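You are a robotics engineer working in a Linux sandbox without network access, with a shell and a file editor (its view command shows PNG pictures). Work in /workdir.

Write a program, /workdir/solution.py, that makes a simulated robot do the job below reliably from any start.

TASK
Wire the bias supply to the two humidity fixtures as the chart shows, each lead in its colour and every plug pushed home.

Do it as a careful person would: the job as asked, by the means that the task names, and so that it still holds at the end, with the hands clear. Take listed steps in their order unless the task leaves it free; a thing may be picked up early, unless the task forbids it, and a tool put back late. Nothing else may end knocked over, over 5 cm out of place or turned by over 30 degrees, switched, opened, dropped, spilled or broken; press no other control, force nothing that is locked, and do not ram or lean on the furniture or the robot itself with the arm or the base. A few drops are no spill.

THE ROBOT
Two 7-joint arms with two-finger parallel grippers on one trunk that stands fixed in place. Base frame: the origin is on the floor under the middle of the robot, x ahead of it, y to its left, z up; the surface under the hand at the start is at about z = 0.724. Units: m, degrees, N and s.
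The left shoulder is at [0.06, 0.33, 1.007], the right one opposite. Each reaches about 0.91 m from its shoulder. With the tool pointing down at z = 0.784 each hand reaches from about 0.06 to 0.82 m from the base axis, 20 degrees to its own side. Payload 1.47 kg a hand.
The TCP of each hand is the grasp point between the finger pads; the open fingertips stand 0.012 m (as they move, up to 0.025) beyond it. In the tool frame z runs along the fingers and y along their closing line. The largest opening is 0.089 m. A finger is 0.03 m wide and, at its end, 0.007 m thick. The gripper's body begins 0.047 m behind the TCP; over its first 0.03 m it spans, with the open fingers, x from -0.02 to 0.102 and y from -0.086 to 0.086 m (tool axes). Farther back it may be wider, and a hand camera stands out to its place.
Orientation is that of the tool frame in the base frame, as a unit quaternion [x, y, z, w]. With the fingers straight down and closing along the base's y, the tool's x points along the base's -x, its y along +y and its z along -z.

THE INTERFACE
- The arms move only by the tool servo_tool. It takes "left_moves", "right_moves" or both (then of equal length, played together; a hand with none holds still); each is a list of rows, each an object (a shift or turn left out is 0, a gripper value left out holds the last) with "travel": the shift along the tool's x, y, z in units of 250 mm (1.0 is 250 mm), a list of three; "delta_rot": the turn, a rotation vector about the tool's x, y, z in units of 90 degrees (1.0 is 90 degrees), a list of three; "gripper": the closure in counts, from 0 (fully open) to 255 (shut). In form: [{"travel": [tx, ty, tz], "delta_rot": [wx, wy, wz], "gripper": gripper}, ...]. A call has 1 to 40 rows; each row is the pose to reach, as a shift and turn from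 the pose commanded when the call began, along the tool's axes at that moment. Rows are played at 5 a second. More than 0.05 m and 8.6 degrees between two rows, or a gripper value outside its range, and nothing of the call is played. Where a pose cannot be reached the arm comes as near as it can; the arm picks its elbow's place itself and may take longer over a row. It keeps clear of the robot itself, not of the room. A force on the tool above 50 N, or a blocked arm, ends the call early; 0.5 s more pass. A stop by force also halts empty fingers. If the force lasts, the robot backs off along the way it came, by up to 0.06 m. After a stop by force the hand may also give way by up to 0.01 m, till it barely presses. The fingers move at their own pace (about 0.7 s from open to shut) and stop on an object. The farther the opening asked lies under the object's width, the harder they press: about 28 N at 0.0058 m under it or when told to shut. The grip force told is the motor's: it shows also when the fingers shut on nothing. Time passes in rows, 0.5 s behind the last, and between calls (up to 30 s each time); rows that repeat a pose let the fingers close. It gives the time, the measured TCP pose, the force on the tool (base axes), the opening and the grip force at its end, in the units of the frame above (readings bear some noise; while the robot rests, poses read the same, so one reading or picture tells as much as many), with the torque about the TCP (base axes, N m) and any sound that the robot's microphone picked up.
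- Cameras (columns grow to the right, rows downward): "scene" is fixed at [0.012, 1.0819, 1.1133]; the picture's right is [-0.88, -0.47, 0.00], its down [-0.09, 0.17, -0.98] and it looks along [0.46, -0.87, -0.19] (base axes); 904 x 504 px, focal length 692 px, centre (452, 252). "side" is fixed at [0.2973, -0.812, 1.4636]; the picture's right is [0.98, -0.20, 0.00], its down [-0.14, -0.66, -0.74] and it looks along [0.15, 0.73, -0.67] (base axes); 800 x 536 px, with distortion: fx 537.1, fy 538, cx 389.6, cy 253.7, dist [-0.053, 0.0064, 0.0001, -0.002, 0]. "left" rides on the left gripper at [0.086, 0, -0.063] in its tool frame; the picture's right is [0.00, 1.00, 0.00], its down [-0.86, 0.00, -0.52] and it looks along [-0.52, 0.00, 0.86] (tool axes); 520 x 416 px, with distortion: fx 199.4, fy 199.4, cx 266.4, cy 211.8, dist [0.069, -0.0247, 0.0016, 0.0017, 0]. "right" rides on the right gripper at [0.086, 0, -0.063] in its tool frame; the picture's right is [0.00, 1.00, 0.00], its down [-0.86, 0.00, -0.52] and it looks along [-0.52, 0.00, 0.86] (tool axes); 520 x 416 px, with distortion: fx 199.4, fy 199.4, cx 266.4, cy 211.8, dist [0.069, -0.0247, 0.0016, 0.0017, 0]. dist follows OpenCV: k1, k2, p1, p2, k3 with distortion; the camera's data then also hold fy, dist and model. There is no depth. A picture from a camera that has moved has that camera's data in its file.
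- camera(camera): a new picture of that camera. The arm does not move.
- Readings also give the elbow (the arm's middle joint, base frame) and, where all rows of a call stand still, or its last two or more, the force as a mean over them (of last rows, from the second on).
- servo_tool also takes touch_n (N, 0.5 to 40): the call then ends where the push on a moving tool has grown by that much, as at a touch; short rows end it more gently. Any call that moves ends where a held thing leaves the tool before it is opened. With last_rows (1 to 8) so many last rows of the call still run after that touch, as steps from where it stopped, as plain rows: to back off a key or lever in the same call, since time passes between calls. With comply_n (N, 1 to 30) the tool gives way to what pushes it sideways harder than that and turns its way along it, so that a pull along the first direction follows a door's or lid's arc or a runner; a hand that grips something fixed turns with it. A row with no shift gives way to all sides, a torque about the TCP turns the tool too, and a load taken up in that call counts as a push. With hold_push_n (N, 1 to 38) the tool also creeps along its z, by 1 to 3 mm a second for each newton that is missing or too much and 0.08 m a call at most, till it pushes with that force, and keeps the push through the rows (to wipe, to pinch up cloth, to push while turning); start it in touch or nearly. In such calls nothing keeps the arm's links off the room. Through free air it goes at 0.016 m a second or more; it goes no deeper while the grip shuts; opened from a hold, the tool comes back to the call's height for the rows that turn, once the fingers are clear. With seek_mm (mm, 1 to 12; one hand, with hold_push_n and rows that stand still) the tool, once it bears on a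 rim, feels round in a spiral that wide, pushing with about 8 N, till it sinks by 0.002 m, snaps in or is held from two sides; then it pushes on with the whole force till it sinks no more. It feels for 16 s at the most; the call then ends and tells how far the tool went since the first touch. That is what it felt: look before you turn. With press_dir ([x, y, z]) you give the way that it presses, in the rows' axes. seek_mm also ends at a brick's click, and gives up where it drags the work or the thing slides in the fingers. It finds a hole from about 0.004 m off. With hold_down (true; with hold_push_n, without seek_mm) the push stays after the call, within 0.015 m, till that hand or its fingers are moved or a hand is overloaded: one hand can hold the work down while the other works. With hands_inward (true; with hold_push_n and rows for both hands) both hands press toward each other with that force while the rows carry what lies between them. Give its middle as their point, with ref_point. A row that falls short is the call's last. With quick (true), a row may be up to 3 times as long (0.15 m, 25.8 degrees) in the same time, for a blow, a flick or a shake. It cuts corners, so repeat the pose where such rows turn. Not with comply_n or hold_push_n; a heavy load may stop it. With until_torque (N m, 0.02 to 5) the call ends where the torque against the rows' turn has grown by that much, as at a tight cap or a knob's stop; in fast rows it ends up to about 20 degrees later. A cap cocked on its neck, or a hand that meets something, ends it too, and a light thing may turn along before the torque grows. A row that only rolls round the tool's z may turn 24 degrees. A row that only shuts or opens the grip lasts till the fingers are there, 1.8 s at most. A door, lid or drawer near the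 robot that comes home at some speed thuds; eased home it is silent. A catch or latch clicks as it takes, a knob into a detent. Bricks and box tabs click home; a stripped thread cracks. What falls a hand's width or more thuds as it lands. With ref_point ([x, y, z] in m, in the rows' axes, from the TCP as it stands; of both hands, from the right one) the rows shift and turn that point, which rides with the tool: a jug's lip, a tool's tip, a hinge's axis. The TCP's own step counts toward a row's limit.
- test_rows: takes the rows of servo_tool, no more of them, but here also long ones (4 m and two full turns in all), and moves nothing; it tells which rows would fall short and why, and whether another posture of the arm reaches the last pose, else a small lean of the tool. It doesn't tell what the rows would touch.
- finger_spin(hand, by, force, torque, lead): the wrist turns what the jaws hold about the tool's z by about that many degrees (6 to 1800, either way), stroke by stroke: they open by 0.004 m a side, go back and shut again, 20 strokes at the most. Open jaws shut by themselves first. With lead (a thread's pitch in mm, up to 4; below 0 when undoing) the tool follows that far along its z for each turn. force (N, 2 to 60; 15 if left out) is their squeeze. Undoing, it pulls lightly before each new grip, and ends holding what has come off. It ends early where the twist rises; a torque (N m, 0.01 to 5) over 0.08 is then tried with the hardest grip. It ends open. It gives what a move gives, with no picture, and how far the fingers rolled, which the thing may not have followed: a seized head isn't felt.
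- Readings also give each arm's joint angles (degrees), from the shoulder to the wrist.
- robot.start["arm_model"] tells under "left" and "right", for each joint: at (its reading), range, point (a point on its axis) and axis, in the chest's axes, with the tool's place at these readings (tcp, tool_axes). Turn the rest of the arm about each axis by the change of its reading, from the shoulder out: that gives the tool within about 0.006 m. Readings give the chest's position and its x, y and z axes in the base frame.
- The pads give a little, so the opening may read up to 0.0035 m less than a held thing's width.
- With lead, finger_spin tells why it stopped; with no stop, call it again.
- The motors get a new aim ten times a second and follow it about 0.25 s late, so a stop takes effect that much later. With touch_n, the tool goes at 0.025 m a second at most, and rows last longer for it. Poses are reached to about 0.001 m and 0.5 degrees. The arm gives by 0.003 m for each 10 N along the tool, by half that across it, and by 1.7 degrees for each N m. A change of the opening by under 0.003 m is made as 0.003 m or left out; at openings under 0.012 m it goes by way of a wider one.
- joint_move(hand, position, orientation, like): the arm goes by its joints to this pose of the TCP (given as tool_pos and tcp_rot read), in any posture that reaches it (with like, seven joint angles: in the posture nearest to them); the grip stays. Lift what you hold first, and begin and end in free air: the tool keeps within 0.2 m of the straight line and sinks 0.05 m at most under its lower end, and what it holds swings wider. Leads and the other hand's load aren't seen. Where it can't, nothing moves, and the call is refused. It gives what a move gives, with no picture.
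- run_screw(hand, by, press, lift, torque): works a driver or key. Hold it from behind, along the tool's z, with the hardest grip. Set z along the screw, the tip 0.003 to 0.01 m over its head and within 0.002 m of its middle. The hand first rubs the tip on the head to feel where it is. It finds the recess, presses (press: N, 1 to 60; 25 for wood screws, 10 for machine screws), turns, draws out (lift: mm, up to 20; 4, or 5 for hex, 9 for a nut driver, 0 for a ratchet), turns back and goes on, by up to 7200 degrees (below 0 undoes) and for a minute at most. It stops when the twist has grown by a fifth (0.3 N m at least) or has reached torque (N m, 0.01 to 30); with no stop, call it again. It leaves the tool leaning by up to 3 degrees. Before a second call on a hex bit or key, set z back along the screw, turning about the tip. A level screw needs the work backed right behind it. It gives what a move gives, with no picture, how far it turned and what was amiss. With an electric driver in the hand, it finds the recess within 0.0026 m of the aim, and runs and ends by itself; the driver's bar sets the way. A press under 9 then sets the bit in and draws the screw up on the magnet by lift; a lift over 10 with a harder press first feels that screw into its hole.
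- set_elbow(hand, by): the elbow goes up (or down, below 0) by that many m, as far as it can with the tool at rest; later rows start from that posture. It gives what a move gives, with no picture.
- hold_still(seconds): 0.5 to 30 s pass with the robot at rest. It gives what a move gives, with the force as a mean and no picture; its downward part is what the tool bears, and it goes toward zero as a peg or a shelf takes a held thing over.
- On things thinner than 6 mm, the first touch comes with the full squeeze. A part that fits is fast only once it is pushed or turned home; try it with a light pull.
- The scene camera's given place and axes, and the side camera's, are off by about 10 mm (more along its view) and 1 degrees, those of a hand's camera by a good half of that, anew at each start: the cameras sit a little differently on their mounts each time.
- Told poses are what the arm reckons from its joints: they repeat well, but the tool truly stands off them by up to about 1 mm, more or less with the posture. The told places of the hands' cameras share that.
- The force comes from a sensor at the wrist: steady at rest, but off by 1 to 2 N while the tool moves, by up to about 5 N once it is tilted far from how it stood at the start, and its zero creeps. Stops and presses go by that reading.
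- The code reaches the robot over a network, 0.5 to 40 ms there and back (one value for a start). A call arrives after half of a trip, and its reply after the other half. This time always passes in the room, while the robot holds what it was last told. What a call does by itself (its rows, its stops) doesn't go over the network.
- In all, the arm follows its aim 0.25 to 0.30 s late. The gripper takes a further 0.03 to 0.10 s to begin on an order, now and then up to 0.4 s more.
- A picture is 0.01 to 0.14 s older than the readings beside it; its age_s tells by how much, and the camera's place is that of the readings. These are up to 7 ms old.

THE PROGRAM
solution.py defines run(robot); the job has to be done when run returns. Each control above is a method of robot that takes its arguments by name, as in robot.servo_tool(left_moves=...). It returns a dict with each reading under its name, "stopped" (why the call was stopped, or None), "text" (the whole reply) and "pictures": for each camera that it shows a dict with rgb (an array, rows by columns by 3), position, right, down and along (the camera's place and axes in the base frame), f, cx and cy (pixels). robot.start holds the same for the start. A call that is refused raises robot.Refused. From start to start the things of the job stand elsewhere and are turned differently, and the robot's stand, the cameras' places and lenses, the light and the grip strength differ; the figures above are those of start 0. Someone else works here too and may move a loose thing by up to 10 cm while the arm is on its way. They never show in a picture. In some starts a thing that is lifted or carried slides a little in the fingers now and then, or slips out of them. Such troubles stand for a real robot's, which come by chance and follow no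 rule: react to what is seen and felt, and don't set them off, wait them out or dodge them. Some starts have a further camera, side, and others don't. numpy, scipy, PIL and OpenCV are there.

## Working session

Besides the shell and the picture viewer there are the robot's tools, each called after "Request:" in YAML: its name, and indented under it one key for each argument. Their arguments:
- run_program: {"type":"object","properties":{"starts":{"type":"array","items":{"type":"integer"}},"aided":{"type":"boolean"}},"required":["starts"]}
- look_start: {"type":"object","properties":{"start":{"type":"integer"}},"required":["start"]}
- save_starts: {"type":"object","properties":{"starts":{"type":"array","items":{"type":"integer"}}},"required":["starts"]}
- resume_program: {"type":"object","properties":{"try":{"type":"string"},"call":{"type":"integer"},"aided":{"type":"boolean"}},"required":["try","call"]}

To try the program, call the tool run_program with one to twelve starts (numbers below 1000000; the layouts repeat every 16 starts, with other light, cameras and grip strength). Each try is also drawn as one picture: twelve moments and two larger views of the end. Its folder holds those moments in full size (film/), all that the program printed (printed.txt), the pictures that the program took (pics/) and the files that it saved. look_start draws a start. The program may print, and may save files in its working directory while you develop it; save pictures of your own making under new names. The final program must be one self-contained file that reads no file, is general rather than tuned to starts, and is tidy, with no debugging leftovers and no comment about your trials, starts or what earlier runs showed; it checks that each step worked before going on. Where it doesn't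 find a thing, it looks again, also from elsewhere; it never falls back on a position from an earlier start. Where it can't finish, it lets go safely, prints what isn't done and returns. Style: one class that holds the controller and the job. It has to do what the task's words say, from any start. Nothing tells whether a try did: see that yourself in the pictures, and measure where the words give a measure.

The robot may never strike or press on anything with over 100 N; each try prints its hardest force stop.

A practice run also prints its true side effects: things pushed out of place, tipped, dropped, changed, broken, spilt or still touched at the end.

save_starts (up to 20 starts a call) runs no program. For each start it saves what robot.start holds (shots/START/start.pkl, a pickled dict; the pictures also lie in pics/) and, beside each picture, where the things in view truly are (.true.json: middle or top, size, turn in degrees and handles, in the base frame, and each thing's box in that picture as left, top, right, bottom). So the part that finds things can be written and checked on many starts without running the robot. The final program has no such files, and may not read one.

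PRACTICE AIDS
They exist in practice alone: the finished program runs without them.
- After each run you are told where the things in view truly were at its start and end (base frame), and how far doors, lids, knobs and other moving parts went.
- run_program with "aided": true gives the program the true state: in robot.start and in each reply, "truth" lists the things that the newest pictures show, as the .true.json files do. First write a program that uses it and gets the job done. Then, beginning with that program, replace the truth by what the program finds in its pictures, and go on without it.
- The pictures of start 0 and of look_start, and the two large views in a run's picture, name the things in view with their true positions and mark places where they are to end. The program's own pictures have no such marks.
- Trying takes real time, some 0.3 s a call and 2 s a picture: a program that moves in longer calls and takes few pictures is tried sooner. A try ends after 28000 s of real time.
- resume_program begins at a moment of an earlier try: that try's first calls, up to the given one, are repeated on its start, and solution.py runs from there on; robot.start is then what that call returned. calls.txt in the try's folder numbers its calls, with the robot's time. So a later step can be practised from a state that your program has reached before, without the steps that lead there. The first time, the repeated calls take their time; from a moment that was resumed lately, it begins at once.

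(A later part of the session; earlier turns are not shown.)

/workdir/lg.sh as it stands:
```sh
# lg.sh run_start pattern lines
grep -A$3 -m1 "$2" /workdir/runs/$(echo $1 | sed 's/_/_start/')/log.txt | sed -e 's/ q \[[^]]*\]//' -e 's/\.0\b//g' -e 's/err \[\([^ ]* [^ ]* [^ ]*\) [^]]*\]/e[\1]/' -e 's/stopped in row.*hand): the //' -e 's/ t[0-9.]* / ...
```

```bash
cd /workdir && sh lg.sh 017_109 "SEEN 44" 14 250; ls src; wc -l src/*
```

```text
SEEN 44 yellow->5 at [-52, 209] 12 crowd 504 cord 39
PULL ('right', -1, 0.2, '[-126.3 194.4 25 13]', '[-176.1 -37.4]') 0.1
  #408 r [-126.3 194.4 75 13 0 0] e[-0.2 1.1 0.8] gap 20.5/0 F [-1.2, 0.6, 0.2]   
  #409 r [-126.3 194.4 22 13 0 0] e[0.3 0.8 3.1] gap 20.5/0 F [-0.7, 0.4, 0.5]  force on the tool changed by as much as was asked; the  
  #410 r [-126 195.3 25.6 12.8 -0.1 -0.2] e[-0.1 -0.1 -0.5] gap 20.5/0 F [-0.7, 0.5, 0.1]   
  #411 r [-126 195.2 25.5 12.8 -0.1 -0.2] e[0 -0.8 -0.3] gap 3.3/28 F [-0.7, 0.4, -0.2]   
  #412 r [-126 195.2 33.5 12.8 -0.1 -0.2] e[-0.2 -1.1 -0.3] gap 3.3/28 F [-0.4, 0.6, 0]   
  #413 r [-302.3 157 43 13 0 0] e[133.3 26.4 0.7] gap 3.3/28 F [2.2, -0, 0.2]  force on the tool changed by as much as was asked; the  
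  #414 r [-157.3 185.9 43.7 13.3 0.4 0.3] e[-1.5 0.8 -1.2] gap 3.3/28 F [-0.7, 0.3, 0.2]   
  #415 r [-157.7 186.2 43.4 13.3 0.3 0.2] e[-0.9 0.6 -0.7] gap 21.1/0 F [-0.5, 0.3, 0.3]   
  #416 r [-157.7 186.2 115 13.3 0.3 0.2] e[1.4 0.4 -4.6] gap 21.1/0 F [2.2, 0.3, -1]  force on the tool changed by as much as was asked; the  
  #417 r [-144.4 188.1 110.4 13.1 0.3 0.2] e[-2.3 0.9 -1.1] gap 21.1/0 F [-1.1, -0, 0]   
  #418 r [-336.7 -401.4 233.9 -58.4 0 0] e[193.9 545.2 -109.8] gap 75.2/3 F [0, 0.9, 2]  force on the tool passed its limit at 61 N (the reading 
  #419 rest right -1
  #420 l [-52.8 258.3 150 0 -20 0] e[-0.3 -0.2 -1] gap 88.9/0 F [-0.6, -0.2, -0.1]   
a_head.py
b_motion.py
c_calib.py
d_plugs.py
dev_base.py
dev_collect.py
dev_exp.py
dev_job.py
dev_state.py
e_handle.py
f_free.py
g_job.py
  160 src/a_head.py
  144 src/b_motion.py
  156 src/c_calib.py
  211 src/d_plugs.py
   25 src/dev_base.py
   12 src/dev_collect.py
   20 src/dev_exp.py
   47 src/dev_job.py
    4 src/dev_state.py
  185 src/e_handle.py
  111 src/f_free.py
  193 src/g_job.py
 1268 total
```

```bash
cd /workdir && cat src/a_head.py src/b_motion.py
```

```text
"""Wires the bias supply to the two humidity fixtures with eight banana leads.

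The work is planned in the bench frame: its origin is on the bench top under the middle of the
row of jacks, x points into the panels, y to the left and z up. A hand's pose is
(x, y, z, yaw, pitch, roll) in m and degrees; with all angles 0 the fingers point down and a
held plug points along x.
"""
from contextlib import suppress
from itertools import product
from types import SimpleNamespace

import cv2
import numpy as np
from scipy import ndimage
from scipy.optimize import least_squares
from scipy.spatial.distance import cdist
from scipy.spatial.transform import Rotation

# The chart: supply output, lead colour, fixture jack.
CHART = [("1", "red", "A1"), ("2", "black", "A2"), ("5", "yellow", "A3"), ("6", "blue", "A4"),
         ("3", "yellow", "B1"), ("4", "blue", "B2"), ("7", "red", "B3"), ("8", "black", "B4")]
COLOURS = ("red", "yellow", "blue", "black")

# The instruments: their jacks from left to right, and the box that each belongs to.
JACKS = "A1 A2 A3 A4 1 2 3 4 5 6 7 8 B1 B2 B3 B4".split()
PITCH = 0.036
JACK_Y = np.r_[0.319 - PITCH * np.arange(4), 0.126 - PITCH * np.arange(8),
               -0.211 - PITCH * np.arange(4)]
JACK_Z = 0.042
JACK_BOX = np.repeat([0, 1, 2], [4, 8, 4])

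# The leads: how red, yellow and blue differ from the bench top's colour, and a plug's measures
# along its axis from its middle.
TINTS = np.array([(0.56, 0.21, 0.23), (0.46, 0.40, 0.14), (0.19, 0.27, 0.54)]) - 1 / 3
LIGHTS = np.array([0.42, 0.85, 0.55])
PLUG_Z = 0.006
BODY_REAR = -0.0162
PIN_TIP = 0.028
PIN_LENGTH = 0.016
# How a plug looks from above: weight, whether brass, and places along and across it in mm.
PLUG_PATTERN = [(1.0, False, range(-15, 12, 2), (-5, -3.7, 0, 3.7, 5)),  # body
                (0.2, False, range(-26, -16, 2), (-2, 0, 2)),  # boot
                (0.2, False, range(-44, -28, 2), (0,)),  # cord
                (0.25, True, range(15, 27, 2), (0,)),  # pin
                (-0.5, False, range(-15, 12, 2), (-8, 8)),  # beside the body
                (-0.5, False, (14, 16, 19), (-5, -4, 4, 5)),  # beside the pin
                (-0.15, False, range(-32, -21, 2), (-6, 6)),  # beside the boot
                (-0.2, False, range(31, 44, 2), (0,))]  # beyond the pin
PLUG_SCORE = 0.7
SURE_SCORE = 0.95
CORD_LENGTH = 0.37
CORD_STEP = 0.004

# The robot.
SIDE = {"left": 1, "right": -1}
OTHER = {"left": "right", "right": "left"}
STANCES = list(product(SIDE, (1, -1)))
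SHOULDER = np.array([0.06, 0.33, 1.007])
DOWN = Rotation.from_quat([0, 1, 0, 0])
FULL_GAP = 0.0888
REST_SPOT = {"left": (0.478, 0.367), "right": (0.424, -0.54)}
REST_BEARING = {"left": 5.0, "right": -30.0}
REST_JOINTS = np.array([-90.0, 49.0, 109.0, 125.0, -46.0, 80.0, -128.0])
NEAREST = 0.22
HANDS_APART = 0.19
# By distance from the shoulder: how far the hand turns against the sense of its elbow.
TURN_LIMIT = ((0.3, 0.4, 0.5, 0.6, 0.7), (42, 38, 32, 23, 10))
FINGERTIP = 0.025
WRIST = 0.247
# How far the aim has to lead the tool's pose for each newton of push along x.
GIVE = np.array([0.0005, 0.0, 0.00017, 0.0, 0.05, 0.0])
AHEAD, UP = np.eye(6)[[0, 2]]

# The handling: the opening round a plug, how far behind its middle it is held, and TCP heights.
OPEN_GAP = 0.021
HOLD = 0.008
CLEAR_Z = 0.115
VIEW_Z = 0.15
CARRY_Z = 0.13
HOIST_Z = 0.46
# How far a carried plug keeps from its mate, so that the cord clears the bench but stays slack.
TETHER = 0.24
PULLS = 3
FIRM_PUSH = 22
MOST_PUSH = 43
# By how many degrees the hand may lean back on a plug, to reach a jack that is far away.
LEANS = (0, 4, 8, 12, 16)
# Tries at a jack: where the pin's tip is taken to be off, in mm left and up, and the hand's tilt.
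INSERT_TRIES = ((0, 0, 0), (0, -3, 8), (0, 3.5, -4), (0, 7, -4), (0, -6, 8), (3, 0, 0), (-3, 0, 0))


def heading(yaw):
    """The level unit vector at a yaw in degrees."""
    return np.array([np.cos(np.radians(yaw)), np.sin(np.radians(yaw))])


def wrap(angle):
    """An angle in degrees, brought into [-180, 180)."""
    return (angle + 180.0) % 360.0 - 180.0


def ramp(value, none, full):
    return np.clip((value - none) / (full - none), 0.0, 1.0)


def grid(along, across):
    return np.reshape(np.meshgrid(along, across), (2, -1)).T


def place(points, xy, yaw):
    """Points given along and across a heading from a spot, as bench points."""
    return xy + points @ np.array([heading(yaw), heading(yaw + 90)])


def on_bench(xy):
    """Whether a point is on the free part of the bench top."""
    return -0.34 < xy[0] < (-0.012 if abs(xy[1]) < 0.35 else 0.08) and -0.45 < xy[1] < 0.52


def lane(plug):
    """Points along a loose plug and the straight run of cord behind it."""
    return place(grid(np.arange(-0.2, 0.03, 0.005), (0,)), plug.xy, plug.yaw)


def in_bow(plug, xy):
    """Whether a point lies within the bow that a plug's lead makes once it is wired."""
    ends = JACK_Y[[plug.jack, plug.mate.jack]]
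    half = np.ptp(ends) / 2
    depth = 0.05 + 0.9 * np.sqrt((CORD_LENGTH / 2) ** 2 - half ** 2)
    return np.hypot(xy[0] / depth, (xy[1] - ends.mean()) / (half + 0.03)) < 1


def attitude(pose):
    """The rotation of the tool frame at a pose."""
    return Rotation.from_euler("ZYX", [pose[3], -pose[4], pose[5]], degrees=True) * DOWN


def pose_at(xy, z, yaw=0.0, pitch=0.0, roll=0.0):
    return np.array([xy[0], xy[1], z, yaw, pitch, roll], float)


def grasp_at(xy, yaw, lean):
    """The pose that has the fingertips on the bench on either side of a plug."""
    back = HOLD + 0.0003 * lean
    return pose_at(xy - back * heading(yaw), FINGERTIP + 0.0002 * lean, yaw, lean)


class BiasWiring:
    """The controller and the job."""

    def __init__(self, robot):
        self.robot = robot
        self.reply = robot.start
        self.arms = {hand: SimpleNamespace(origin=np.zeros(3), yaw=0.0, mount=np.zeros(6),
                                           jacks=None, sense=0, aim=np.zeros(6), resting=False)
                     for hand in SIDE}
        self.plugs = []
        for hand in SIDE:
            self.arms[hand].aim = self.measured(hand)

    # ------------------------------------------------------------------ moving

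    def to_base(self, hand, pose):
        arm = self.arms[hand]
        turn = Rotation.from_euler("z", arm.yaw, degrees=True)
        return np.r_[arm.origin + turn.apply(pose[:3]), pose[3] + arm.yaw, pose[4:]]

    def to_bench(self, hand, pose):
        arm = self.arms[hand]
        turn = Rotation.from_euler("z", -arm.yaw, degrees=True)
        return np.r_[turn.apply(pose[:3] - arm.origin), pose[3] - arm.yaw, pose[4:]]

    def set_frame(self, hand, origin, yaw):
        """Places the bench frame as this arm reckons it."""
        arm = self.arms[hand]
        aim = self.to_base(hand, arm.aim)
        arm.origin, arm.yaw = np.array(origin), yaw
        arm.aim = self.to_bench(hand, aim)

    def measured(self, hand):
        turn = Rotation.from_quat(self.reply[hand + "_tcp_rot"]) * DOWN.inv()
        yaw, pitch, roll = turn.as_euler("ZYX", degrees=True)
        pose = self.to_bench(hand, np.r_[self.reply[hand + "_tool_pos"], yaw, -pitch, roll])
        near = self.arms[hand].aim[3]
        pose[3] = near + wrap(pose[3] - near)
        return pose

    def force(self, hand):
        turn = Rotation.from_euler("z", -self.arms[hand].yaw, degrees=True)
        return turn.apply(self.reply[hand + "_force"])

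    def gap(self, hand):
        return self.reply[hand + "_finger_gap"]

    def heard(self, sound):
        return sound in str(self.reply.get("heard"))

    def move(self, hand, *poses, gap=None, step=0.04, loaded=False, **options):
        """Takes a hand straight through the poses; tells whether it got there unstopped.

        `gap` is the opening to take, above the work if the way leads there. `loaded` marks a move
        that ends in contact, where the measured pose says nothing about the commanded one.
        """
        arm = self.arms[hand]
        arm.resting, path = False, [arm.aim]
        for pose in poses:
            start, change = path[-1], pose - path[-1]
            count = max(np.linalg.norm(change[:3]) / step, np.abs(change[3:]).sum() / 8.0, 1)
            count = int(np.ceil(count))
            path += [start + change * k / count for k in range(1, count + 1)]
        for first in range(1, len(path), 40):
            part = path[first:first + 40]
            back = attitude(arm.aim).inv()
            rows = [{"travel": (back.apply(pose[:3] - arm.aim[:3]) / 0.25).tolist(),
                     "delta_rot": ((back * attitude(pose)).as_rotvec(degrees=True) / 90).tolist()}
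                    for pose in part]
            if gap is not None:
                clear = np.argmax([pose[2] > CLEAR_Z - 0.005 for pose in part])
                rows[clear]["gripper"] = int(round(255 * (1 - gap / FULL_GAP)))
            self.reply = self.robot.servo_tool(**{hand + "_moves": rows}, **options)
            now = self.measured(hand)
            miss = now - part[-1]
            far = np.linalg.norm(miss[:3]) > 0.003 or np.abs(miss[3:]).max() > 1.0
            if self.reply["stopped"] or far and "out of reach" in self.reply["text"]:
                arm.aim = now
                return False
            arm.aim = part[-1] + miss * (0.0 if loaded else 1.0 if far else 0.3)
        return True

    @staticmethod
    def rest_pose(hand, sense):
        return pose_at(REST_SPOT[hand], 0.96, REST_BEARING[hand] + 15 * sense)

    def rest(self, hand, sense):
        """Brings an arm to its resting place with its elbow to the left (sense 1) or right (-1).

        The last joint's end stop lies near the working direction, so the elbow's side decides
        which way the hand can turn freely.
        """
        arm, side, bearing = self.arms[hand], SIDE[hand], REST_BEARING[hand]
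        pose = self.rest_pose(hand, sense)
        like = REST_JOINTS.copy()
        like[::2] *= side * sense
        like[0] -= side * bearing
        self.reply = self.robot.joint_move(hand=hand, position=pose[:3].tolist(),
                                           orientation=attitude(pose).as_quat().tolist(),
                                           like=like.tolist())
        arm.aim = self.to_bench(hand, pose)
        arm.sense, arm.resting = sense, True

    def stretch(self, hand, pose):
        """The wrist's bearing and distance from its shoulder, and the most that can be."""
        wrist = np.r_[pose[:3] - attitude(pose).apply([0, 0, WRIST]), pose[3:]]
        x, y, z = self.to_base(hand, wrist)[:3] - SHOULDER * [1, SIDE[hand], 1]
        bearing = np.degrees(np.arctan2(y, x)) - self.arms[hand].yaw
        return bearing, np.hypot(x, y), 0.066 + np.sqrt(0.645 ** 2 - z ** 2)

    def reach_margin(self, hand, sense, pose, leeway=6):
        """How far a pose lies within an arm's reach, in degrees of turn or the like.

        `leeway` is by how many degrees the pose's yaw may go beyond an easy one.
        """
        bearing, radius, farthest = self.stretch(hand, pose)
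        turn = sense * (pose[3] - bearing)
        apart = np.linalg.norm(self.to_base(hand, pose)[:2] - REST_SPOT[OTHER[hand]])
        room = min(farthest - radius, radius - NEAREST, apart - HANDS_APART)
        return min(turn + leeway + np.interp(radius, *TURN_LIMIT), 240 - turn, 400 * room)

    def within_reach(self, hand, pose):
        """The nearest pose that the arm takes with ease."""
        bearing, radius, farthest = self.stretch(hand, pose)
        sense, easy = self.arms[hand].sense, np.clip(radius, NEAREST, farthest)
        turn = max(sense * (pose[3] - bearing), -np.interp(easy, *TURN_LIMIT))
        xy = pose[:2] + (easy - radius) * heading(bearing)
        return pose_at(xy, pose[2], bearing + sense * turn, *pose[4:])

    def withdraw(self, hand):
        """Lifts an empty hand out of the cords by feel, giving way to any that clings to it."""
        arm = self.arms[hand]
        for _ in range(5):
            if arm.aim[2] > CLEAR_Z - 0.005:
                break
            if not self.move(hand, arm.aim + (CLEAR_Z - arm.aim[2]) * UP, touch_n=5):
                drag = self.force(hand)[:2]
                self.move(hand, arm.aim + pose_at(0.012 * drag / max(np.linalg.norm(drag), 2), 0))

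    def travel(self, hand, pose, gap=FULL_GAP):
        """Takes an empty hand to a pose, over the instruments and the cords."""
        self.withdraw(hand)
        way = [pose + (CLEAR_Z - pose[2]) * UP] if pose[2] < CLEAR_Z - 0.005 else []
        return self.move(hand, *way, pose, gap=gap)

    def park(self, hand):
        arm = self.arms[hand]
        if not arm.resting:
            self.travel(hand, self.to_bench(hand, self.rest_pose(hand, arm.sense)))
            self.rest(hand, arm.sense)

    def take_hand(self, hand, sense):
        """Makes this the working hand, with the other one out of its way."""
        self.park(OTHER[hand])
        if self.arms[hand].sense != sense:
            self.park(hand)
            self.rest(hand, sense)
```

```bash
cd /workdir && cat src/c_calib.py src/d_plugs.py
```

```text
    # ------------------------------------------------------------------ cameras

    def shoot(self, hand):
        """A picture from a hand camera, with the camera's told pose in the base frame."""
        self.reply = self.robot.hold_still(seconds=0.5)
        data = self.robot.camera(camera=hand)["pictures"][hand]
        axes = np.array([data["right"], data["down"], data["along"]], float).T
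        lens = np.array([[data["f"], 0, data["cx"]], [0, data.get("fy", data["f"]), data["cy"]],
                         [0, 0, 1]], float)
        return SimpleNamespace(hand=hand, rgb=np.asarray(data["rgb"], np.float32), lens=lens,
                               dist=np.array(data.get("dist", np.zeros(5)), float),
                               told_axes=Rotation.from_matrix(axes).as_matrix(),
                               told_place=np.array(data["position"], float),
                               tool=self.measured(hand), gap=self.gap(hand))

    @staticmethod
    def locate(view, mount, origin, yaw):
        """Sets a view's true place and axes in the bench frame."""
        back = Rotation.from_euler("z", -yaw, degrees=True).as_matrix()
        view.axes = back @ view.told_axes @ Rotation.from_rotvec(mount[3:]).as_matrix()
        view.place = back @ (view.told_place + view.told_axes @ mount[:3] - origin)
        return view

    def look(self, hand):
        arm = self.arms[hand]
        return self.locate(self.shoot(hand), arm.mount, arm.origin, arm.yaw)

    @staticmethod
    def project(view, points):
        """Pixels of points; those far outside the field of view land far outside the picture."""
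        local = (np.asarray(points) - view.place) @ view.axes
        depth = np.maximum(local[..., 2], 1e-3)
        x, y = np.clip(local[..., 0] / depth, -1.6, 1.6), np.clip(local[..., 1] / depth, -1.3, 1.3)
        k1, k2, p1, p2, k3 = view.dist
        r2 = x * x + y * y
        scale = 1 + r2 * (k1 + r2 * (k2 + r2 * k3))
        u = x * scale + 2 * p1 * x * y + p2 * (r2 + 2 * x * x)
        v = y * scale + p1 * (r2 + 2 * y * y) + 2 * p2 * x * y
        return np.stack([u, v], -1) * view.lens.diagonal()[:2] + view.lens[:2, 2]

    @staticmethod
    def rays(view, pixels):
        flat = cv2.undistortPoints(np.array(pixels, float).reshape(-1, 1, 2), view.lens, view.dist)
        return np.c_[flat[:, 0], np.ones(len(flat))] @ view.axes.T

    # ------------------------------------------------------------------ finding the jacks

    @staticmethod
    def dark_discs(view):
        """Middles of the dark ellipses in a picture: the collars of free jacks."""
        grey = cv2.GaussianBlur(cv2.cvtColor(view.rgb, cv2.COLOR_RGB2GRAY), (0, 0), 0.6)
        ground = cv2.morphologyEx(grey, cv2.MORPH_CLOSE, np.ones((27, 27), np.uint8))
        dark = cv2.resize(grey / np.maximum(ground, 1), None, fx=3, fy=3) < 0.62
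        found = []
        for rim in cv2.findContours(dark.astype(np.uint8), cv2.RETR_LIST, cv2.CHAIN_APPROX_NONE)[0]:
            if not 150 < -cv2.contourArea(rim, True) < 9000:
                continue
            middle, size, turn = cv2.fitEllipse(rim)
            spokes = (rim[:, 0] - middle) @ np.c_[heading(turn), heading(turn + 90)]
            if size[0] > 0.3 * size[1] and np.linalg.norm(2 * spokes / size, axis=1).std() < 0.05:
                found.append((np.array(middle) - 1) / 3)
        return np.reshape(found, (-1, 2))

    def match_row(self, view, height, middle_y, leeway):
        """Finds the row's pattern among a view's discs, its middle within `leeway` of `middle_y`.

        Gives the row's middle and yaw and the (jack, disc) pairs, or None where it is unsure.
        """
        if len(view.discs) < 6:
            return None
        rays = self.rays(view, view.discs)
        spots = rays[:, :2] * ((height - view.place[2]) / np.minimum(rays[:, 2:], -1e-3))
        yaws = np.arange(-35.0, 35.0, 0.5)
        depths = heading(yaws).T @ spots.T
        votes = np.exp(-0.5 * ((depths[:, :, None] - depths[:, None, :]) / 0.003) ** 2)
        i, j = np.unravel_index(votes.sum(2).argmax(), depths.shape)
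        members = np.flatnonzero(votes[i, j] > 0.3)
        across = heading(yaws[i] + 90)
        ahead = view.place[:2] + depths[i, j] * heading(yaws[i])
        scales = np.arange(0.8, 1.2, 0.005)
        shifts = (middle_y - ahead[1]) / across[1] + np.arange(-leeway, leeway, 0.002)
        along = scales[:, None, None] * (spots[members] @ across) - shifts[None, :, None]
        misses = np.abs(along[..., None] - JACK_Y)
        scores = np.exp(-0.5 * (misses.min(3) / 0.005) ** 2).sum(2)
        a, b = np.unravel_index(scores.argmax(), scores.shape)
        rival = scores[:, np.abs(shifts - shifts[b]) > 0.025].max(initial=0)
        if scores[a, b] < max(5.5, rival + 0.6):
            return None
        middle = view.place + scales[a] * (np.r_[ahead, height] - view.place)
        middle[:2] += shifts[b] * across
        pairs = [(miss.argmin(), disc) for disc, miss in zip(members, misses[a, b])
                 if miss.min() < 0.006]
        return SimpleNamespace(middle=middle, yaw=yaws[i], pairs=pairs)

    def adjust(self, hand, views):
        """Fits the camera's mount and the jacks' places to the views; tells if the fit is good."""
        arm = self.arms[hand]

        def jacks_of(x):
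            row = np.c_[np.zeros(16), JACK_Y, JACK_Z + x[10] * JACK_Y]
            return row + x[11:].reshape(3, 3)[JACK_BOX]

        def misses(x):
            out = [x[:3] / 0.02, x[3:6] / 0.04, x[10:11] / 0.005, x[11:] / 0.001]
            for view in views:
                if view.pairs:
                    jack, disc = np.transpose(view.pairs)
                    self.locate(view, x[:6], x[6:9], x[9])
                    out.append((self.project(view, jacks_of(x)[jack]) - view.discs[disc]).ravel())
            return np.concatenate(out)

        x = np.r_[arm.mount, arm.origin, arm.yaw, np.zeros(10)]
        for reach in (4.0, 2.0, 1.0):
            x = least_squares(misses, x, loss="soft_l1", f_scale=0.5, x_scale="jac").x
            for view in views:
                pixels = self.project(self.locate(view, x[:6], x[6:9], x[9]), jacks_of(x))
                apart = np.linalg.norm(pixels[:, None] - view.discs[None], axis=2)
                view.pairs = list(zip(*np.nonzero(apart < reach)))
        if sum(len(view.pairs) >= 5 for view in views) < 6:
            return False
        arm.mount, arm.jacks = x[:6], jacks_of(x)
        self.set_frame(hand, x[6:9], x[9])
        return True

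    def calibrate(self, hand):
        """Finds the jacks with a hand's camera and, from several sides, how that camera sits."""
        side = SIDE[hand]
        self.take_hand(hand, side)
        self.set_frame(hand, np.zeros(3), 0.0)
        for x, y in ((0.44, 0.16), (0.42, 0.08), (0.52, 0.16), (0.46, 0.24), (0.5, 0), (0.36, 0.2)):
            self.move(hand, pose_at((x, side * y - 0.12), 0.93, pitch=18), gap=FULL_GAP)
            view = self.look(hand)
            view.discs = self.dark_discs(view)
            row = self.match_row(view, 0.76, -0.12, 0.2)
            if row and len(row.pairs) >= 10:
                break
        else:
            return False
        view.pairs, views = row.pairs, [view]
        self.set_frame(hand, row.middle - [0, 0, JACK_Z], row.yaw)
        stations = np.array([(-0.11, 0.26, 0.15, -15, 18, 0), (-0.11, 0.18, 0.15, 5, 12, -22),
                             (-0.11, 0.12, 0.15, 5, 12, 22), (-0.10, 0.08, 0.14, 35, 15, 0),
                             (-0.07, 0.05, 0.11, 0, 0, 0), (-0.07, 0.22, 0.11, 0, 0, 0)])
        for shift in (0.0, 0.02):
            for station in stations + shift * np.array([-1, -1, 1, 0, 0, 0]):
                self.move(hand, station * [1, side, 1, side, 1, side])
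                view = self.look(hand)
                view.discs = self.dark_discs(view)
                row = self.match_row(view, JACK_Z, 0.0, 0.03)
                view.pairs = row.pairs if row else []
                views.append(view)
            if self.adjust(hand, views):
                return True
        return False


    # ------------------------------------------------------------------ finding the plugs

    def top_view(self, view, height=PLUG_Z):
        """Redraws a picture as seen from above, with how much of each mm each colour covers."""
        corner = view.place[:2] - [0.20, 0.26]
        x, y = np.mgrid[:400, :520] * 0.001 + corner[:, None, None]
        points = np.dstack([x, y, np.full_like(x, height)])
        pixels = self.project(view, points).astype(np.float32)
        rgb = cv2.remap(view.rgb, pixels, None, cv2.INTER_LINEAR) + 1
        seen = ((pixels > 1) & (pixels < np.array(view.rgb.shape[1::-1]) - 2)).all(2)

        tool = attitude(view.tool).as_matrix()
        eye, sight = (view.place - view.tool[:3]) @ tool, (points - view.place) @ tool
        passing = eye + sight * (0.012 - eye[0]) / np.minimum(sight[..., :1], -1e-6)
        beside, down = np.abs(passing[..., 1]) - view.gap / 2, passing[..., 2]
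        seen &= (down > 0.028) | (down > -0.022) & (
            (beside < -0.002 - 0.15 * view.gap) | (beside > 0.024 - 0.5 * down))

        def around(image, usual):
            steps = np.clip(100 * np.where(seen, image, usual), 1, 255).astype(np.uint8)
            return cv2.medianBlur(steps, 51) / 100

        bench = seen & (x > -0.30) & (x < -0.03) & (np.abs(y) < 0.42)
        rgb /= np.median(rgb[bench if bench.sum() > 5000 else seen], axis=0)
        tint = rgb / rgb.sum(2, keepdims=True) - 1 / 3
        light = rgb.mean(2) / around(rgb.mean(2), 1)
        lengths = np.linalg.norm(TINTS, axis=1)
        shares = tint @ TINTS.T / lengths
        shares = np.where(shares == shares.max(2, keepdims=True), shares / lengths, 0)
        shares *= np.minimum(1, light[..., None] / LIGHTS)
        cover = {name: ramp(shares[..., k], 0.35, 0.75) for k, name in enumerate(COLOURS[:3])}
        cover["brass"] = ramp(shares[..., 1], 0.1, 0.3)

        # Black plastic differs from shadow in being a little darker or a little bluer.
        cool = 1 + 6 * cv2.GaussianBlur(tint[..., 2] - tint[..., 0], (0, 0), 0.8)
        cool = np.clip(cool - around(cool, 1), 0, 0.35)
        cool *= ramp(ndimage.maximum_filter(shares[..., 2], 5), 0.55, 0.3)
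        cover["black"] = ramp(1 - light + cool, 0.52, 0.7) * ramp(shares.max(2), 0.55, 0.35)
        return SimpleNamespace(corner=corner, eye=view.place - [0, 0, height], seen=seen, rgb=rgb,
                               cover={k: np.float32(v * seen) for k, v in cover.items()})

    @staticmethod
    def sample(top, image, points):
        """Values of one of a top view's images at bench points."""
        cells = ((points - top.corner) * 1000)[..., ::-1].astype(np.float32)
        cells = cells.reshape(-1, points.shape[-2], 2)
        return cv2.remap(np.float32(image), cells, None, cv2.INTER_LINEAR).reshape(points.shape[:-1])

    def plug_score(self, top, colour, middles, yaw):
        """How much the top view looks like a plug with this heading at each of the middles."""
        axes = np.array([heading(yaw), heading(yaw + 90)])
        slant = np.abs(axes @ (middles.mean(0) - top.eye[:2])) / top.eye[2]
        stretch = 0.001 + slant * [0.00012, 0.00045]
        score = 0.0
        for weight, metal, along, across in PLUG_PATTERN:
            spots = grid(along, across) * stretch @ axes
            image = top.cover["brass" if metal else colour]
            score += weight * self.sample(top, image, middles[:, None] + spots).mean(1)
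        return score

    def fit_plug(self, top, colour, near, yaws):
        """The plug that fits best close to a point, with about one of these headings."""
        best = SimpleNamespace(colour=colour, xy=near, yaw=0.0, score=-1.0)
        for pace, turns in ((0.002, yaws), (0.0005, np.arange(-10, 11, 2))):
            middles = best.xy + pace * np.mgrid[-5:6, -5:6].reshape(2, -1).T
            for yaw in best.yaw + np.array(turns):
                score = self.plug_score(top, colour, middles, yaw)
                if score.max() > best.score:
                    best.xy, best.yaw, best.score = middles[score.argmax()], wrap(yaw), score.max()
        return best

    @staticmethod
    def overlap(plug, other):
        """Whether two fits lie too much on each other to be two plugs."""
        body = grid((-0.014, -0.007, 0, 0.007), (0,))
        return cdist(place(body, plug.xy, plug.yaw), place(body, other.xy, other.yaw)).min() < 0.0095

    def filled(self, top, plug):
        """The share of a plug's body that shows its colour."""
        body = place(0.001 * grid(range(-14, 10), range(-5, 6)), plug.xy, plug.yaw)
        return self.sample(top, top.cover[plug.colour], body).mean()

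    def shows(self, top, plug):
        """Whether the place of a plug lies wholly within a top view."""
        outline = place(grid((-0.036, 0, 0.03), (-0.008, 0.008)), plug.xy, plug.yaw)
        return (np.linalg.norm(plug.xy - top.eye[:2]) < top.eye[2]
                and self.sample(top, top.seen, outline).all())

    def find_plugs(self, top):
        """The loose plugs that a top view shows whole."""
        plugs = []
        for colour in COLOURS:
            bulk = cv2.GaussianBlur(top.cover[colour], (0, 0), 5.0)
            peaks = np.argwhere((bulk == ndimage.maximum_filter(bulk, 11)) & (bulk > 0.42)
                                & (cv2.blur(top.cover[colour], (41, 41)) < 0.62))
            fits = [self.fit_plug(top, colour, known.xy, [known.yaw]) for known in self.plugs
                    if known.colour == colour and not known.home and self.shows(top, known)]
            for spot in filter(on_bench, top.corner + 0.001 * peaks):
                if np.linalg.norm(spot - top.eye[:2]) < top.eye[2]:
                    fit = self.fit_plug(top, colour, spot, range(-180, 180, 12))
                    fits += [fit, self.fit_plug(top, colour, spot, [fit.yaw + 180])]
                    for beside in place(grid((-0.018, 0, 0.018), (-0.016, 0.016)), fit.xy, fit.yaw):
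                        if self.sample(top, bulk, beside[None])[0] > 0.42:
                            fits.append(self.fit_plug(top, colour, beside, range(-180, 180, 12)))
            for plug in sorted(fits, key=lambda fit: -fit.score):
                if plug.score > PLUG_SCORE and not any(self.overlap(plug, other) for other in plugs
                                                       if other.colour == colour):
                    plugs.append(plug)
        return [plug for plug in plugs if self.filled(top, plug) > 0.55 and self.shows(top, plug)]

    def track(self, top):
        """Matches the plugs of a top view to the known loose ones, the nearest pairs first."""
        pairs = []
        for old in (plug for plug in self.plugs if not plug.home):
            old.in_view, old.missing = False, old.missing or self.shows(top, old)
            for index, new in enumerate(top.plugs):
                distance = np.linalg.norm(new.xy - old.xy)
                unmoved = distance < 0.008 and abs(wrap(new.yaw - old.yaw)) < 15
                doubt = 0.1 * max(0.0, 1.4 - new.score) + 0.2 * (not unmoved and not old.missing)
                if new.colour == old.colour and (unmoved or new.score > SURE_SCORE):
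                    pairs.append((distance + doubt, index, old, new))
        taken = set()
        for cost, index, old, new in sorted(pairs, key=lambda pair: pair[0]):
            if cost < 0.5 and index not in taken and not old.in_view:
                taken.add(index)
                old.xy, old.yaw, old.in_view, old.missing = new.xy, new.yaw, True, False

    def trace_cord(self, top, plug):
        """The run of a plug's cord from its boot on, as rows of x, y and heading to the plug."""
        image = cv2.GaussianBlur(top.cover[plug.colour], (0, 0), 1.2)
        paths = np.r_[plug.xy - PIN_TIP * heading(plug.yaw), plug.yaw][None, None]
        scores, turns = np.zeros(1), np.arange(-12, 13, 4)
        for _ in range(50):
            yaws = (paths[:, -1, 2:] + turns).ravel()
            paths = paths.repeat(len(turns), 0)
            ends = paths[:, -1, :2] - CORD_STEP * heading(yaws).T
            scores = (scores[:, None] - 0.003 * turns ** 2).ravel() + self.sample(top, image, ends)
            keep = np.argsort(-scores)[:400]
            paths, scores = np.hstack([paths, np.c_[ends, yaws][:, None]])[keep], scores[keep]
        shown = self.sample(top, image, paths[0, :, :2]) > 0.35
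        hidden = self.sample(top, sum(top.cover[name] for name in COLOURS), paths[0, :, :2]) > 0.35
        lost = np.argmax(np.r_[np.convolve(shown | hidden, np.ones(3))[2:] == 0, True])
        return paths[0, :np.flatnonzero(shown[:lost]).max(initial=0) + 1]

    def clutter(self, top, plug, cord):
        """What lies about in a top view, apart from this plug and its own cord."""
        def stroke(points, width):
            cells = np.int32(np.round((np.array(points) - top.corner) * 1000))[:, ::-1]
            return cv2.polylines(np.zeros(top.seen.shape), [cells.copy()], False, 1.0, width)

        def along(start, end, width, thing=plug):
            return stroke(place(grid((start, end), (0,)), thing.xy, thing.yaw), width)

        layers = {colour: top.cover[colour].copy() for colour in COLOURS}
        layers[plug.colour] *= (1 - stroke(cord[:, :2], 10)) * (1 - along(-0.02, 0.008, 19))
        for colour in ("yellow", "black"):
            layers[colour] *= 1 - along(0.013, 0.028, 8)
        things = np.uint8(sum(layers.values()) > 0.6)
        things = np.float32(cv2.morphologyEx(things, cv2.MORPH_OPEN, np.ones((2, 2), np.uint8)))
        for other in self.plugs:
            if other.home:
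                things += 3 * along(-0.028, 0.012, 28, other)
            elif other.in_view and other is not plug:
                things += 6 * along(-0.015, 0.008, 12, other)
        return things

    def observe(self, hand, xy):
        """Looks down on a spot of the bench, as steeply as the arm allows, and notes the plugs."""
        x, y = np.clip(xy[0] + 0.03, -0.2, -0.03), np.clip(xy[1], -0.42, 0.46)
        for eased in range(21):
            pose = pose_at((x - 0.003 * eased, y), VIEW_Z, pitch=eased - 20)
            _, radius, farthest = self.stretch(hand, pose)
            if radius < farthest:
                break
        self.travel(hand, self.within_reach(hand, pose))
        top = self.top_view(self.look(hand))
        top.plugs = self.find_plugs(top)
        self.track(top)
        return top

    def survey(self):
        """Finds all sixteen plugs, pairs them into leads and gives each its jack."""
        sightings = []
        for x, ys in ((-0.08, (0.08, 0.24, 0.41)), (-0.16, (0.14, 0.35)),
                      (0.0, (0.02, 0.17, 0.3, 0.37, 0.46)), (-0.23, (0.05, 0.2, 0.3, 0.42))):
            for hand in sorted(SIDE, key=lambda name: self.arms[name].resting):
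                self.take_hand(hand, SIDE[hand])
                for y in ys:
                    top = self.observe(hand, (x, SIDE[hand] * y))
                    sightings = top.plugs + [plug for plug in sightings if not self.shows(top, plug)
                                             or self.filled(top, plug) > 0.25]
            groups = {colour: [] for colour in COLOURS}
            for plug in sorted(sightings, key=lambda seen: -seen.score):
                group = groups[plug.colour]
                if len(group) < 4 and plug.score > SURE_SCORE and not any(
                        self.overlap(plug, other) for other in group):
                    group.append(plug)
            if all(len(group) == 4 for group in groups.values()):
                break
        else:
            return False
        for output, colour, terminal in CHART:
            group = sorted(groups[colour], key=lambda plug: -plug.xy[1])
            ends = group[:2] if terminal.startswith("A") else group[2:]
            jacks = sorted(map(JACKS.index, (output, terminal)))
            for plug, mate, jack in zip(ends, ends[::-1], jacks):
                plug.mate, plug.jack = mate, jack
                plug.home = plug.in_view = plug.missing = plug.wary = False
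            self.plugs += ends
        return True
```

```bash
cd /workdir && cat src/e_handle.py src/f_free.py
```

```text
    # ------------------------------------------------------------------ taking a plug

    def crowding(self, top, clutter, xy, yaw, along=(-14, 14), across=20):
        """The mm² of clutter where the fingers would go down at a spot."""
        spots = 0.001 * grid(range(along[0], along[1] + 1), range(-across, across + 1))
        return self.sample(top, clutter, place(spots, xy, yaw)).sum()

    @staticmethod
    def hand_fits(xy, yaw):
        """Whether the lowered hand and its camera stay clear of the instruments."""
        corners = place(np.array([(0.02, 0.07), (0.02, -0.07), (-0.11, 0.04), (-0.11, -0.04)]), xy, yaw)
        return corners[:, 0].max() < -0.003 or np.abs(corners[:, 1]).min() > 0.35

    def lower_on(self, hand, pose, height):
        """Lowers the open fingers to a height over a pose; tells whether they got about there."""
        if not self.travel(hand, pose + 0.05 * UP, OPEN_GAP):
            return False
        if not self.move(hand, pose + height * UP, touch_n=4):
            self.move(hand, self.arms[hand].aim + 0.0005 * UP)
        return self.measured(hand)[2] < pose[2] + 0.0065

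    def grip(self, hand, gap):
        aim = self.arms[hand].aim.copy()
        self.move(hand, aim, aim, gap=gap, loaded=True)
        return self.gap(hand)

    def holds_plug(self, hand):
        return 0.0095 < self.gap(hand) < 0.016

    def pick(self, hand, plug, lean, crowded):
        """Grips a plug on the bench, above any cords beside it; gives the hand's pose, or None."""
        grasp = grasp_at(plug.xy, plug.yaw, lean)
        grasp[3] = self.within_reach(hand, grasp)[3]
        if not self.lower_on(hand, grasp, 0.004 if crowded else 0.0015):
            return None
        self.grip(hand, 0.0)
        if not self.holds_plug(hand) or crowded and self.gap(hand) > 0.0138:
            self.grip(hand, OPEN_GAP)
            return None
        grasp[2] = self.measured(hand)[2]
        return grasp

    def arch(self, hand, plug, start, goal):
        """The way of a held plug to above a goal, high enough to lift its cord off the bench."""
        mate = plug.mate
        poses = np.linspace(start, goal, 5)
        apart = np.linalg.norm(poses[:, :2] - mate.xy + PIN_TIP * heading(mate.yaw), axis=1)
        rise = np.sqrt(np.maximum(TETHER ** 2 - apart ** 2, 0))
        poses[:, 2] = np.maximum(CARRY_Z, rise + 0.06 * mate.home)
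        return [self.within_reach(hand, pose) for pose in poses]

    def others(self, plug):
        """The loose plugs of the other leads."""
        return [other for other in self.plugs
                if not other.home and other is not plug and other is not plug.mate]

    def free_spot(self, plug, spread):
        """A place for a plug in front of the wiring, about `spread` to its own side of its mate."""
        wish = plug.mate.xy[1] + spread * np.sign(plug.mate.jack - plug.jack)
        spots = grid((-0.21,), np.arange(-0.36, 0.4, 0.01))
        cost = np.abs(spots[:, 1] - wish)
        for other in self.others(plug):
            cost += 0.03 * (cdist(spots, lane(other)).min(1) < 0.02)
            cost += 0.06 * (np.linalg.norm(spots - other.xy, axis=1) < 0.04)
        return spots[cost.argmin()]

    def put_down(self, hand, plug, pose):
        """Lays a held plug down at a pose, or notes where it left the fingers."""
        arm = self.arms[hand]
        if self.gap(hand) > 0.002:
            height = max(arm.aim[2], CARRY_Z) if arm.aim[0] > pose[0] + 0.05 else arm.aim[2]
            self.move(hand, *(end + (height - end[2]) * UP for end in (arm.aim, pose)), touch_n=8)
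            self.move(hand, pose + 0.003 * UP, touch_n=5)
        self.grip(hand, OPEN_GAP)
        plug.xy, plug.yaw = arm.aim[:2].copy(), wrap(arm.aim[3])

    def put_aside(self, hand, plug, grasp):
        """Lays a held plug down in the open, pointing at the panels as far as the arm allows."""
        pose = pose_at(self.free_spot(plug, 0.11), grasp[2], pitch=grasp[4])
        self.put_down(hand, plug, self.within_reach(hand, pose))

    # ------------------------------------------------------------------ plugging in

    def nudge(self, hand, idle):
        """Pushes some 10 N harder along x, giving way sideways; `idle` is the force in free air."""
        force = self.force(hand) - idle
        goal = self.arms[hand].aim + GIVE * np.clip(MOST_PUSH + force[0], 1, 12)
        goal[1:3] += 0.0004 * force[1:]
        self.move(hand, goal, step=0.006, loaded=True)

    def bottom_out(self, hand, line, idle, load):
        """Presses a plug to its shoulder with a load, along x through a pose, and lets it go."""
        for _ in range(7):
            if idle[0] - self.force(hand)[0] > load:
                break
            self.nudge(hand, idle)
        self.move(hand, line + (self.measured(hand)[0] - line[0] + 0.0005) * AHEAD, loaded=True)
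        self.grip(hand, OPEN_GAP)

    def push(self, hand, mouth):
        """Pushes the held plug along x from the pose that has its tip at the jack's mouth.

        Gives "home" (it snapped in and is let go), "missed" (the tip met the rim) or "stuck".
        """
        idle, depth, outcome = self.force(hand), -1.0, "stuck"
        self.move(hand, mouth + 0.012 * AHEAD, step=0.006, loaded=True)
        for nudges in range(9):
            if self.heard("snap"):
                self.bottom_out(hand, mouth, idle, FIRM_PUSH)
                return "home"
            before, depth = depth, self.measured(hand)[0] - mouth[0]
            load = idle[0] - self.force(hand)[0]
            if depth < 0.003 and load > 14:
                outcome = "missed"
                break
            jammed = depth < before + 0.0006 and load > (22 if depth < 0.007 else MOST_PUSH - 4)
            if jammed or nudges == 8 or depth > PIN_LENGTH + 0.008 or not self.holds_plug(hand):
                break
            self.nudge(hand, idle)
        self.move(hand, mouth + depth * AHEAD, mouth - 0.01 * AHEAD, step=0.01)
        return outcome

    def insert(self, hand, plug, grasp):
        """Pushes a plug home from above its jack; `grasp` is the hold on it at bench level.

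        A plug that misses is likely tilted in the fingers, so the next tries tilt the hand.
        """
        jack = np.r_[self.arms[hand].jacks[plug.jack, :2], JACK_Z]
        overhang = PIN_TIP + np.linalg.norm(plug.xy - grasp[:2])
        for dy, dz, tilt in INSERT_TRIES:
            tip = (overhang, 0.001 * dy, PLUG_Z - grasp[2] + 0.001 * dz)
            tip = Rotation.from_euler("y", -tilt, degrees=True).apply(tip)
            mouth = np.r_[jack - tip, 0, grasp[4] + tilt, 0]
            before = mouth - 0.01 * AHEAD
            if (self.arms[hand].aim[2] > CLEAR_Z
                    and not self.move(hand, before + 0.008 * UP, **self.pace(plug))):
                return False
            if not self.holds_plug(hand) or not self.move(hand, before):
                return False
            outcome = self.push(hand, mouth)
            if outcome == "home":
                plug.home, plug.xy, plug.yaw = True, jack[:2] - [PIN_TIP - PIN_LENGTH, 0], 0.0
            if outcome != "missed":
                break
        return plug.home

    @staticmethod
    def pace(plug):
        """Options for carrying a plug: a lead that may be caught is carried by feel."""
        return {"step": 0.025, "touch_n": 5} if plug.wary else {"step": 0.025}

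    def connect(self, hand, plug, grasp, back_out):
        """Carries a gripped plug to its jack and pushes it home, or else lays it down again.

        An arm that can't get to the jack with this hold lays the plug out for a new one.
        """
        direct = self.jack_margin(hand, self.arms[hand].sense, grasp[4], plug) > -3
        goal = (-0.046, JACK_Y[plug.jack]) if direct else self.free_spot(plug, 0.11)
        start = grasp + pose_at(-back_out * heading(grasp[3]), 0.008)
        way = self.arch(hand, plug, start, pose_at(goal, 0, pitch=grasp[4]))
        if not self.move(hand, start, *way, **self.pace(plug)) and self.reply["stopped"]:
            plug.wary, plug.failures = True, plug.failures + 1
            self.put_down(hand, plug, grasp)
        elif not direct or not self.insert(hand, plug, grasp):
            self.put_aside(hand, plug, grasp)

    def grip_at_jack(self, plug, back=0.0):
        """Closes a hand on a wired plug; gives the hand, and the hold as at bench level or None."""
        hand, lean = self.hand_for(plug)
        plug.xy = self.arms[hand].jacks[plug.jack, :2] - [PIN_TIP - PIN_LENGTH, 0]
        grasp = grasp_at(plug.xy, 0.0, lean) + 0.002 * UP - back * AHEAD
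        if self.lower_on(hand, grasp + (JACK_Z - PLUG_Z) * UP, 0.0):
            self.grip(hand, 0.0)
        if self.holds_plug(hand):
            return hand, grasp
        self.grip(hand, OPEN_GAP)
        return hand, None

    def press_home(self, plug):
        """Feels for a plug at its jack and presses it in again; notes if it isn't there."""
        hand, grasp = self.grip_at_jack(plug, 0.01)
        plug.home = grasp is not None
        if plug.home:
            self.bottom_out(hand, self.arms[hand].aim, self.force(hand), FIRM_PUSH + 8)

    # ------------------------------------------------------------------ freeing a plug

    def under_wiring(self, xy, margin=0.0):
        """Whether a spot lies within the bow of a wired lead, or less than `margin` before it."""
        return any(plug.home and plug.mate.home and in_bow(plug, xy + [margin, 0])
                   for plug in self.plugs[::2])

    def trapped(self, plug):
        """Whether a plug has to be drawn from under the wiring before its lead is begun."""
        return not plug.home and not plug.mate.home and self.under_wiring(plug.xy)

    def holds_on(self, top, clutter, plug, cord):
        """Places to take a cord, with their costs; a hold far back brings the mate along."""
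        best = 0.125 if self.trapped(plug.mate) else 0.012
        for k in range(1, len(cord) - 2):
            xy, yaw = cord[k, :2], wrap(cord[k - 1:k + 3, 2].mean())
            if on_bench(xy - [0.035, 0.02]):
                cost = (0.4 * abs(k * CORD_STEP - best) + 0.3 * max(0.0, xy[0] + 0.17)
                        + 0.08 * self.under_wiring(xy)
                        + 0.002 * self.crowding(top, clutter, xy, yaw)
                        + 0.002 * self.crowding(top, clutter, xy, yaw, across=12)
                        + 0.06 * sum(np.linalg.norm(xy - spot) < 0.025 for spot in plug.holds))
                yield cost, xy, yaw

    def shifts_for(self, top, clutter, plug):
        """Ways to draw a plug into the open, with their costs."""
        for yaw, way in grid(range(-180, 180, 12), np.arange(0.03, 0.21, 0.015)):
            shift = way * heading(plug.yaw + yaw)
            xy = plug.xy + shift
            if -0.245 < xy[0] < -0.11 and -0.39 < xy[1] < 0.43:
                path = np.linspace(plug.xy, xy, 12)[3:]
                cost = (0.4 * way + 0.15 * self.under_wiring(xy, 0.025)
                        + 0.0003 * self.crowding(top, clutter, xy, plug.yaw, (-35, 25), 26)
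                        + 0.0005 * self.crowding(top, clutter, xy, plug.yaw, (-30, 20), 13)
                        + 0.05 * sum(cdist(path, [other.xy]).min() < 0.02
                                     for other in self.others(plug))
                        + 0.05 * (not self.can_reach(plug, xy)))
                if self.trapped(plug.mate):
                    cost += 0.06 * self.under_wiring(plug.mate.xy + 0.85 * shift, 0.015)
                yield cost, shift

    def plan_pull(self, top, clutter, plug, cord):
        """Chooses where to take a plug's cord, with which hand, and which way to draw it."""
        options, best = [], None
        for (cost, xy, yaw), (more, shift) in product(self.holds_on(top, clutter, plug, cord),
                                                      self.shifts_for(top, clutter, plug)):
            length = np.linalg.norm(xy - plug.xy)
            straight = (xy - plug.xy) @ shift / np.linalg.norm(shift)
            strain = np.linalg.norm(xy + shift - plug.mate.xy) + length - 0.03 - CORD_LENGTH
            if straight > -0.2 * length and xy[0] + shift[0] > -0.39:
                brink = length > 0.07 and plug.mate.xy[0] + shift[0] < -0.29
                cost += more + 1.5 * (length - straight) + 2 * max(strain, 0) + 0.1 * brink
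                options.append((cost, xy, yaw, shift))
        for cost, xy, yaw, shift in sorted(options, key=lambda option: option[0])[:600]:
            for (hand, sense), flip in product(STANCES, (0, -180, 180)):
                arm = self.arms[hand]
                total = cost + 0.02 * arm.resting + 0.04 * (sense != arm.sense) + 0.05 * (flip != 0)
                poses = [pose_at(spot, FINGERTIP, yaw + flip) for spot in (xy, xy + shift)]
                if ((best is None or total < best.cost)
                        and all(self.hand_fits(pose[:2], pose[3])
                                and self.reach_margin(hand, sense, pose, 12) > 0 for pose in poses)):
                    best = SimpleNamespace(cost=total, hand=hand, sense=sense, hold=poses[0],
                                           shift=shift)
        return best

    def pull(self, plug, plan):
        """Draws a plug into the open by its cord, gently enough to leave the wiring in place."""
        hand, arm, xy = plan.hand, self.arms[plan.hand], plan.hold[:2]
        self.take_hand(hand, plan.sense)
        plug.holds.append(xy)
        yaw = self.within_reach(hand, plan.hold)[3]
        if not self.lower_on(hand, pose_at(xy, FINGERTIP, yaw), -0.003):
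            return
        on_boot = np.linalg.norm(xy - plug.xy) < 0.045
        if 0.001 < self.grip(hand, 0.0) < (0.013 if on_boot else 0.0058):
            end = self.within_reach(hand, pose_at(xy + plan.shift, FINGERTIP + 0.018, yaw))
            self.move(hand, arm.aim + 0.008 * UP)
            if not self.move(hand, pose_at(xy + 0.1 * plan.shift, end[2], yaw), end, touch_n=4):
                self.move(hand, arm.aim - pose_at(0.012 * plan.shift / np.hypot(*plan.shift), 0))
            moved = arm.aim[:2] - xy
            if self.trapped(plug.mate):
                plug.mate.xy = plug.mate.xy + 0.7 * moved
            plug.xy = plug.xy + moved
        self.grip(hand, OPEN_GAP)

    def hoist(self, plug):
        """Unplugs a lead's wired end, lifts the lead clear and lays its loose end in the open."""
        hand, grasp = self.grip_at_jack(plug)
        if grasp is None:
            return
        self.move(hand, self.arms[hand].aim - 0.03 * AHEAD, step=0.006)
        plug.home = not self.heard("pop")
        if plug.home:
            self.grip(hand, OPEN_GAP)
            return

        def above(x, y, z):
            return self.within_reach(hand, pose_at((x, y), z, pitch=grasp[4]))

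        spot, y = self.free_spot(plug.mate, 0.18), plug.xy[1]
        free = self.move(hand, above(-0.09, y, CARRY_Z), above(spot[0] + 0.07, spot[1], HOIST_Z),
                         touch_n=5)
        plug.wary = plug.mate.wary = not free
        if free:
            plug.mate.xy = spot
        if self.holds_plug(hand):
            self.move(hand, above(-0.13, y, 0.22 if free else CARRY_Z), above(-0.05, y, CARRY_Z),
                      **{**self.pace(plug), "step": 0.015})
        if not self.holds_plug(hand) or not self.insert(hand, plug, grasp):
            self.put_aside(hand, plug, grasp)
```

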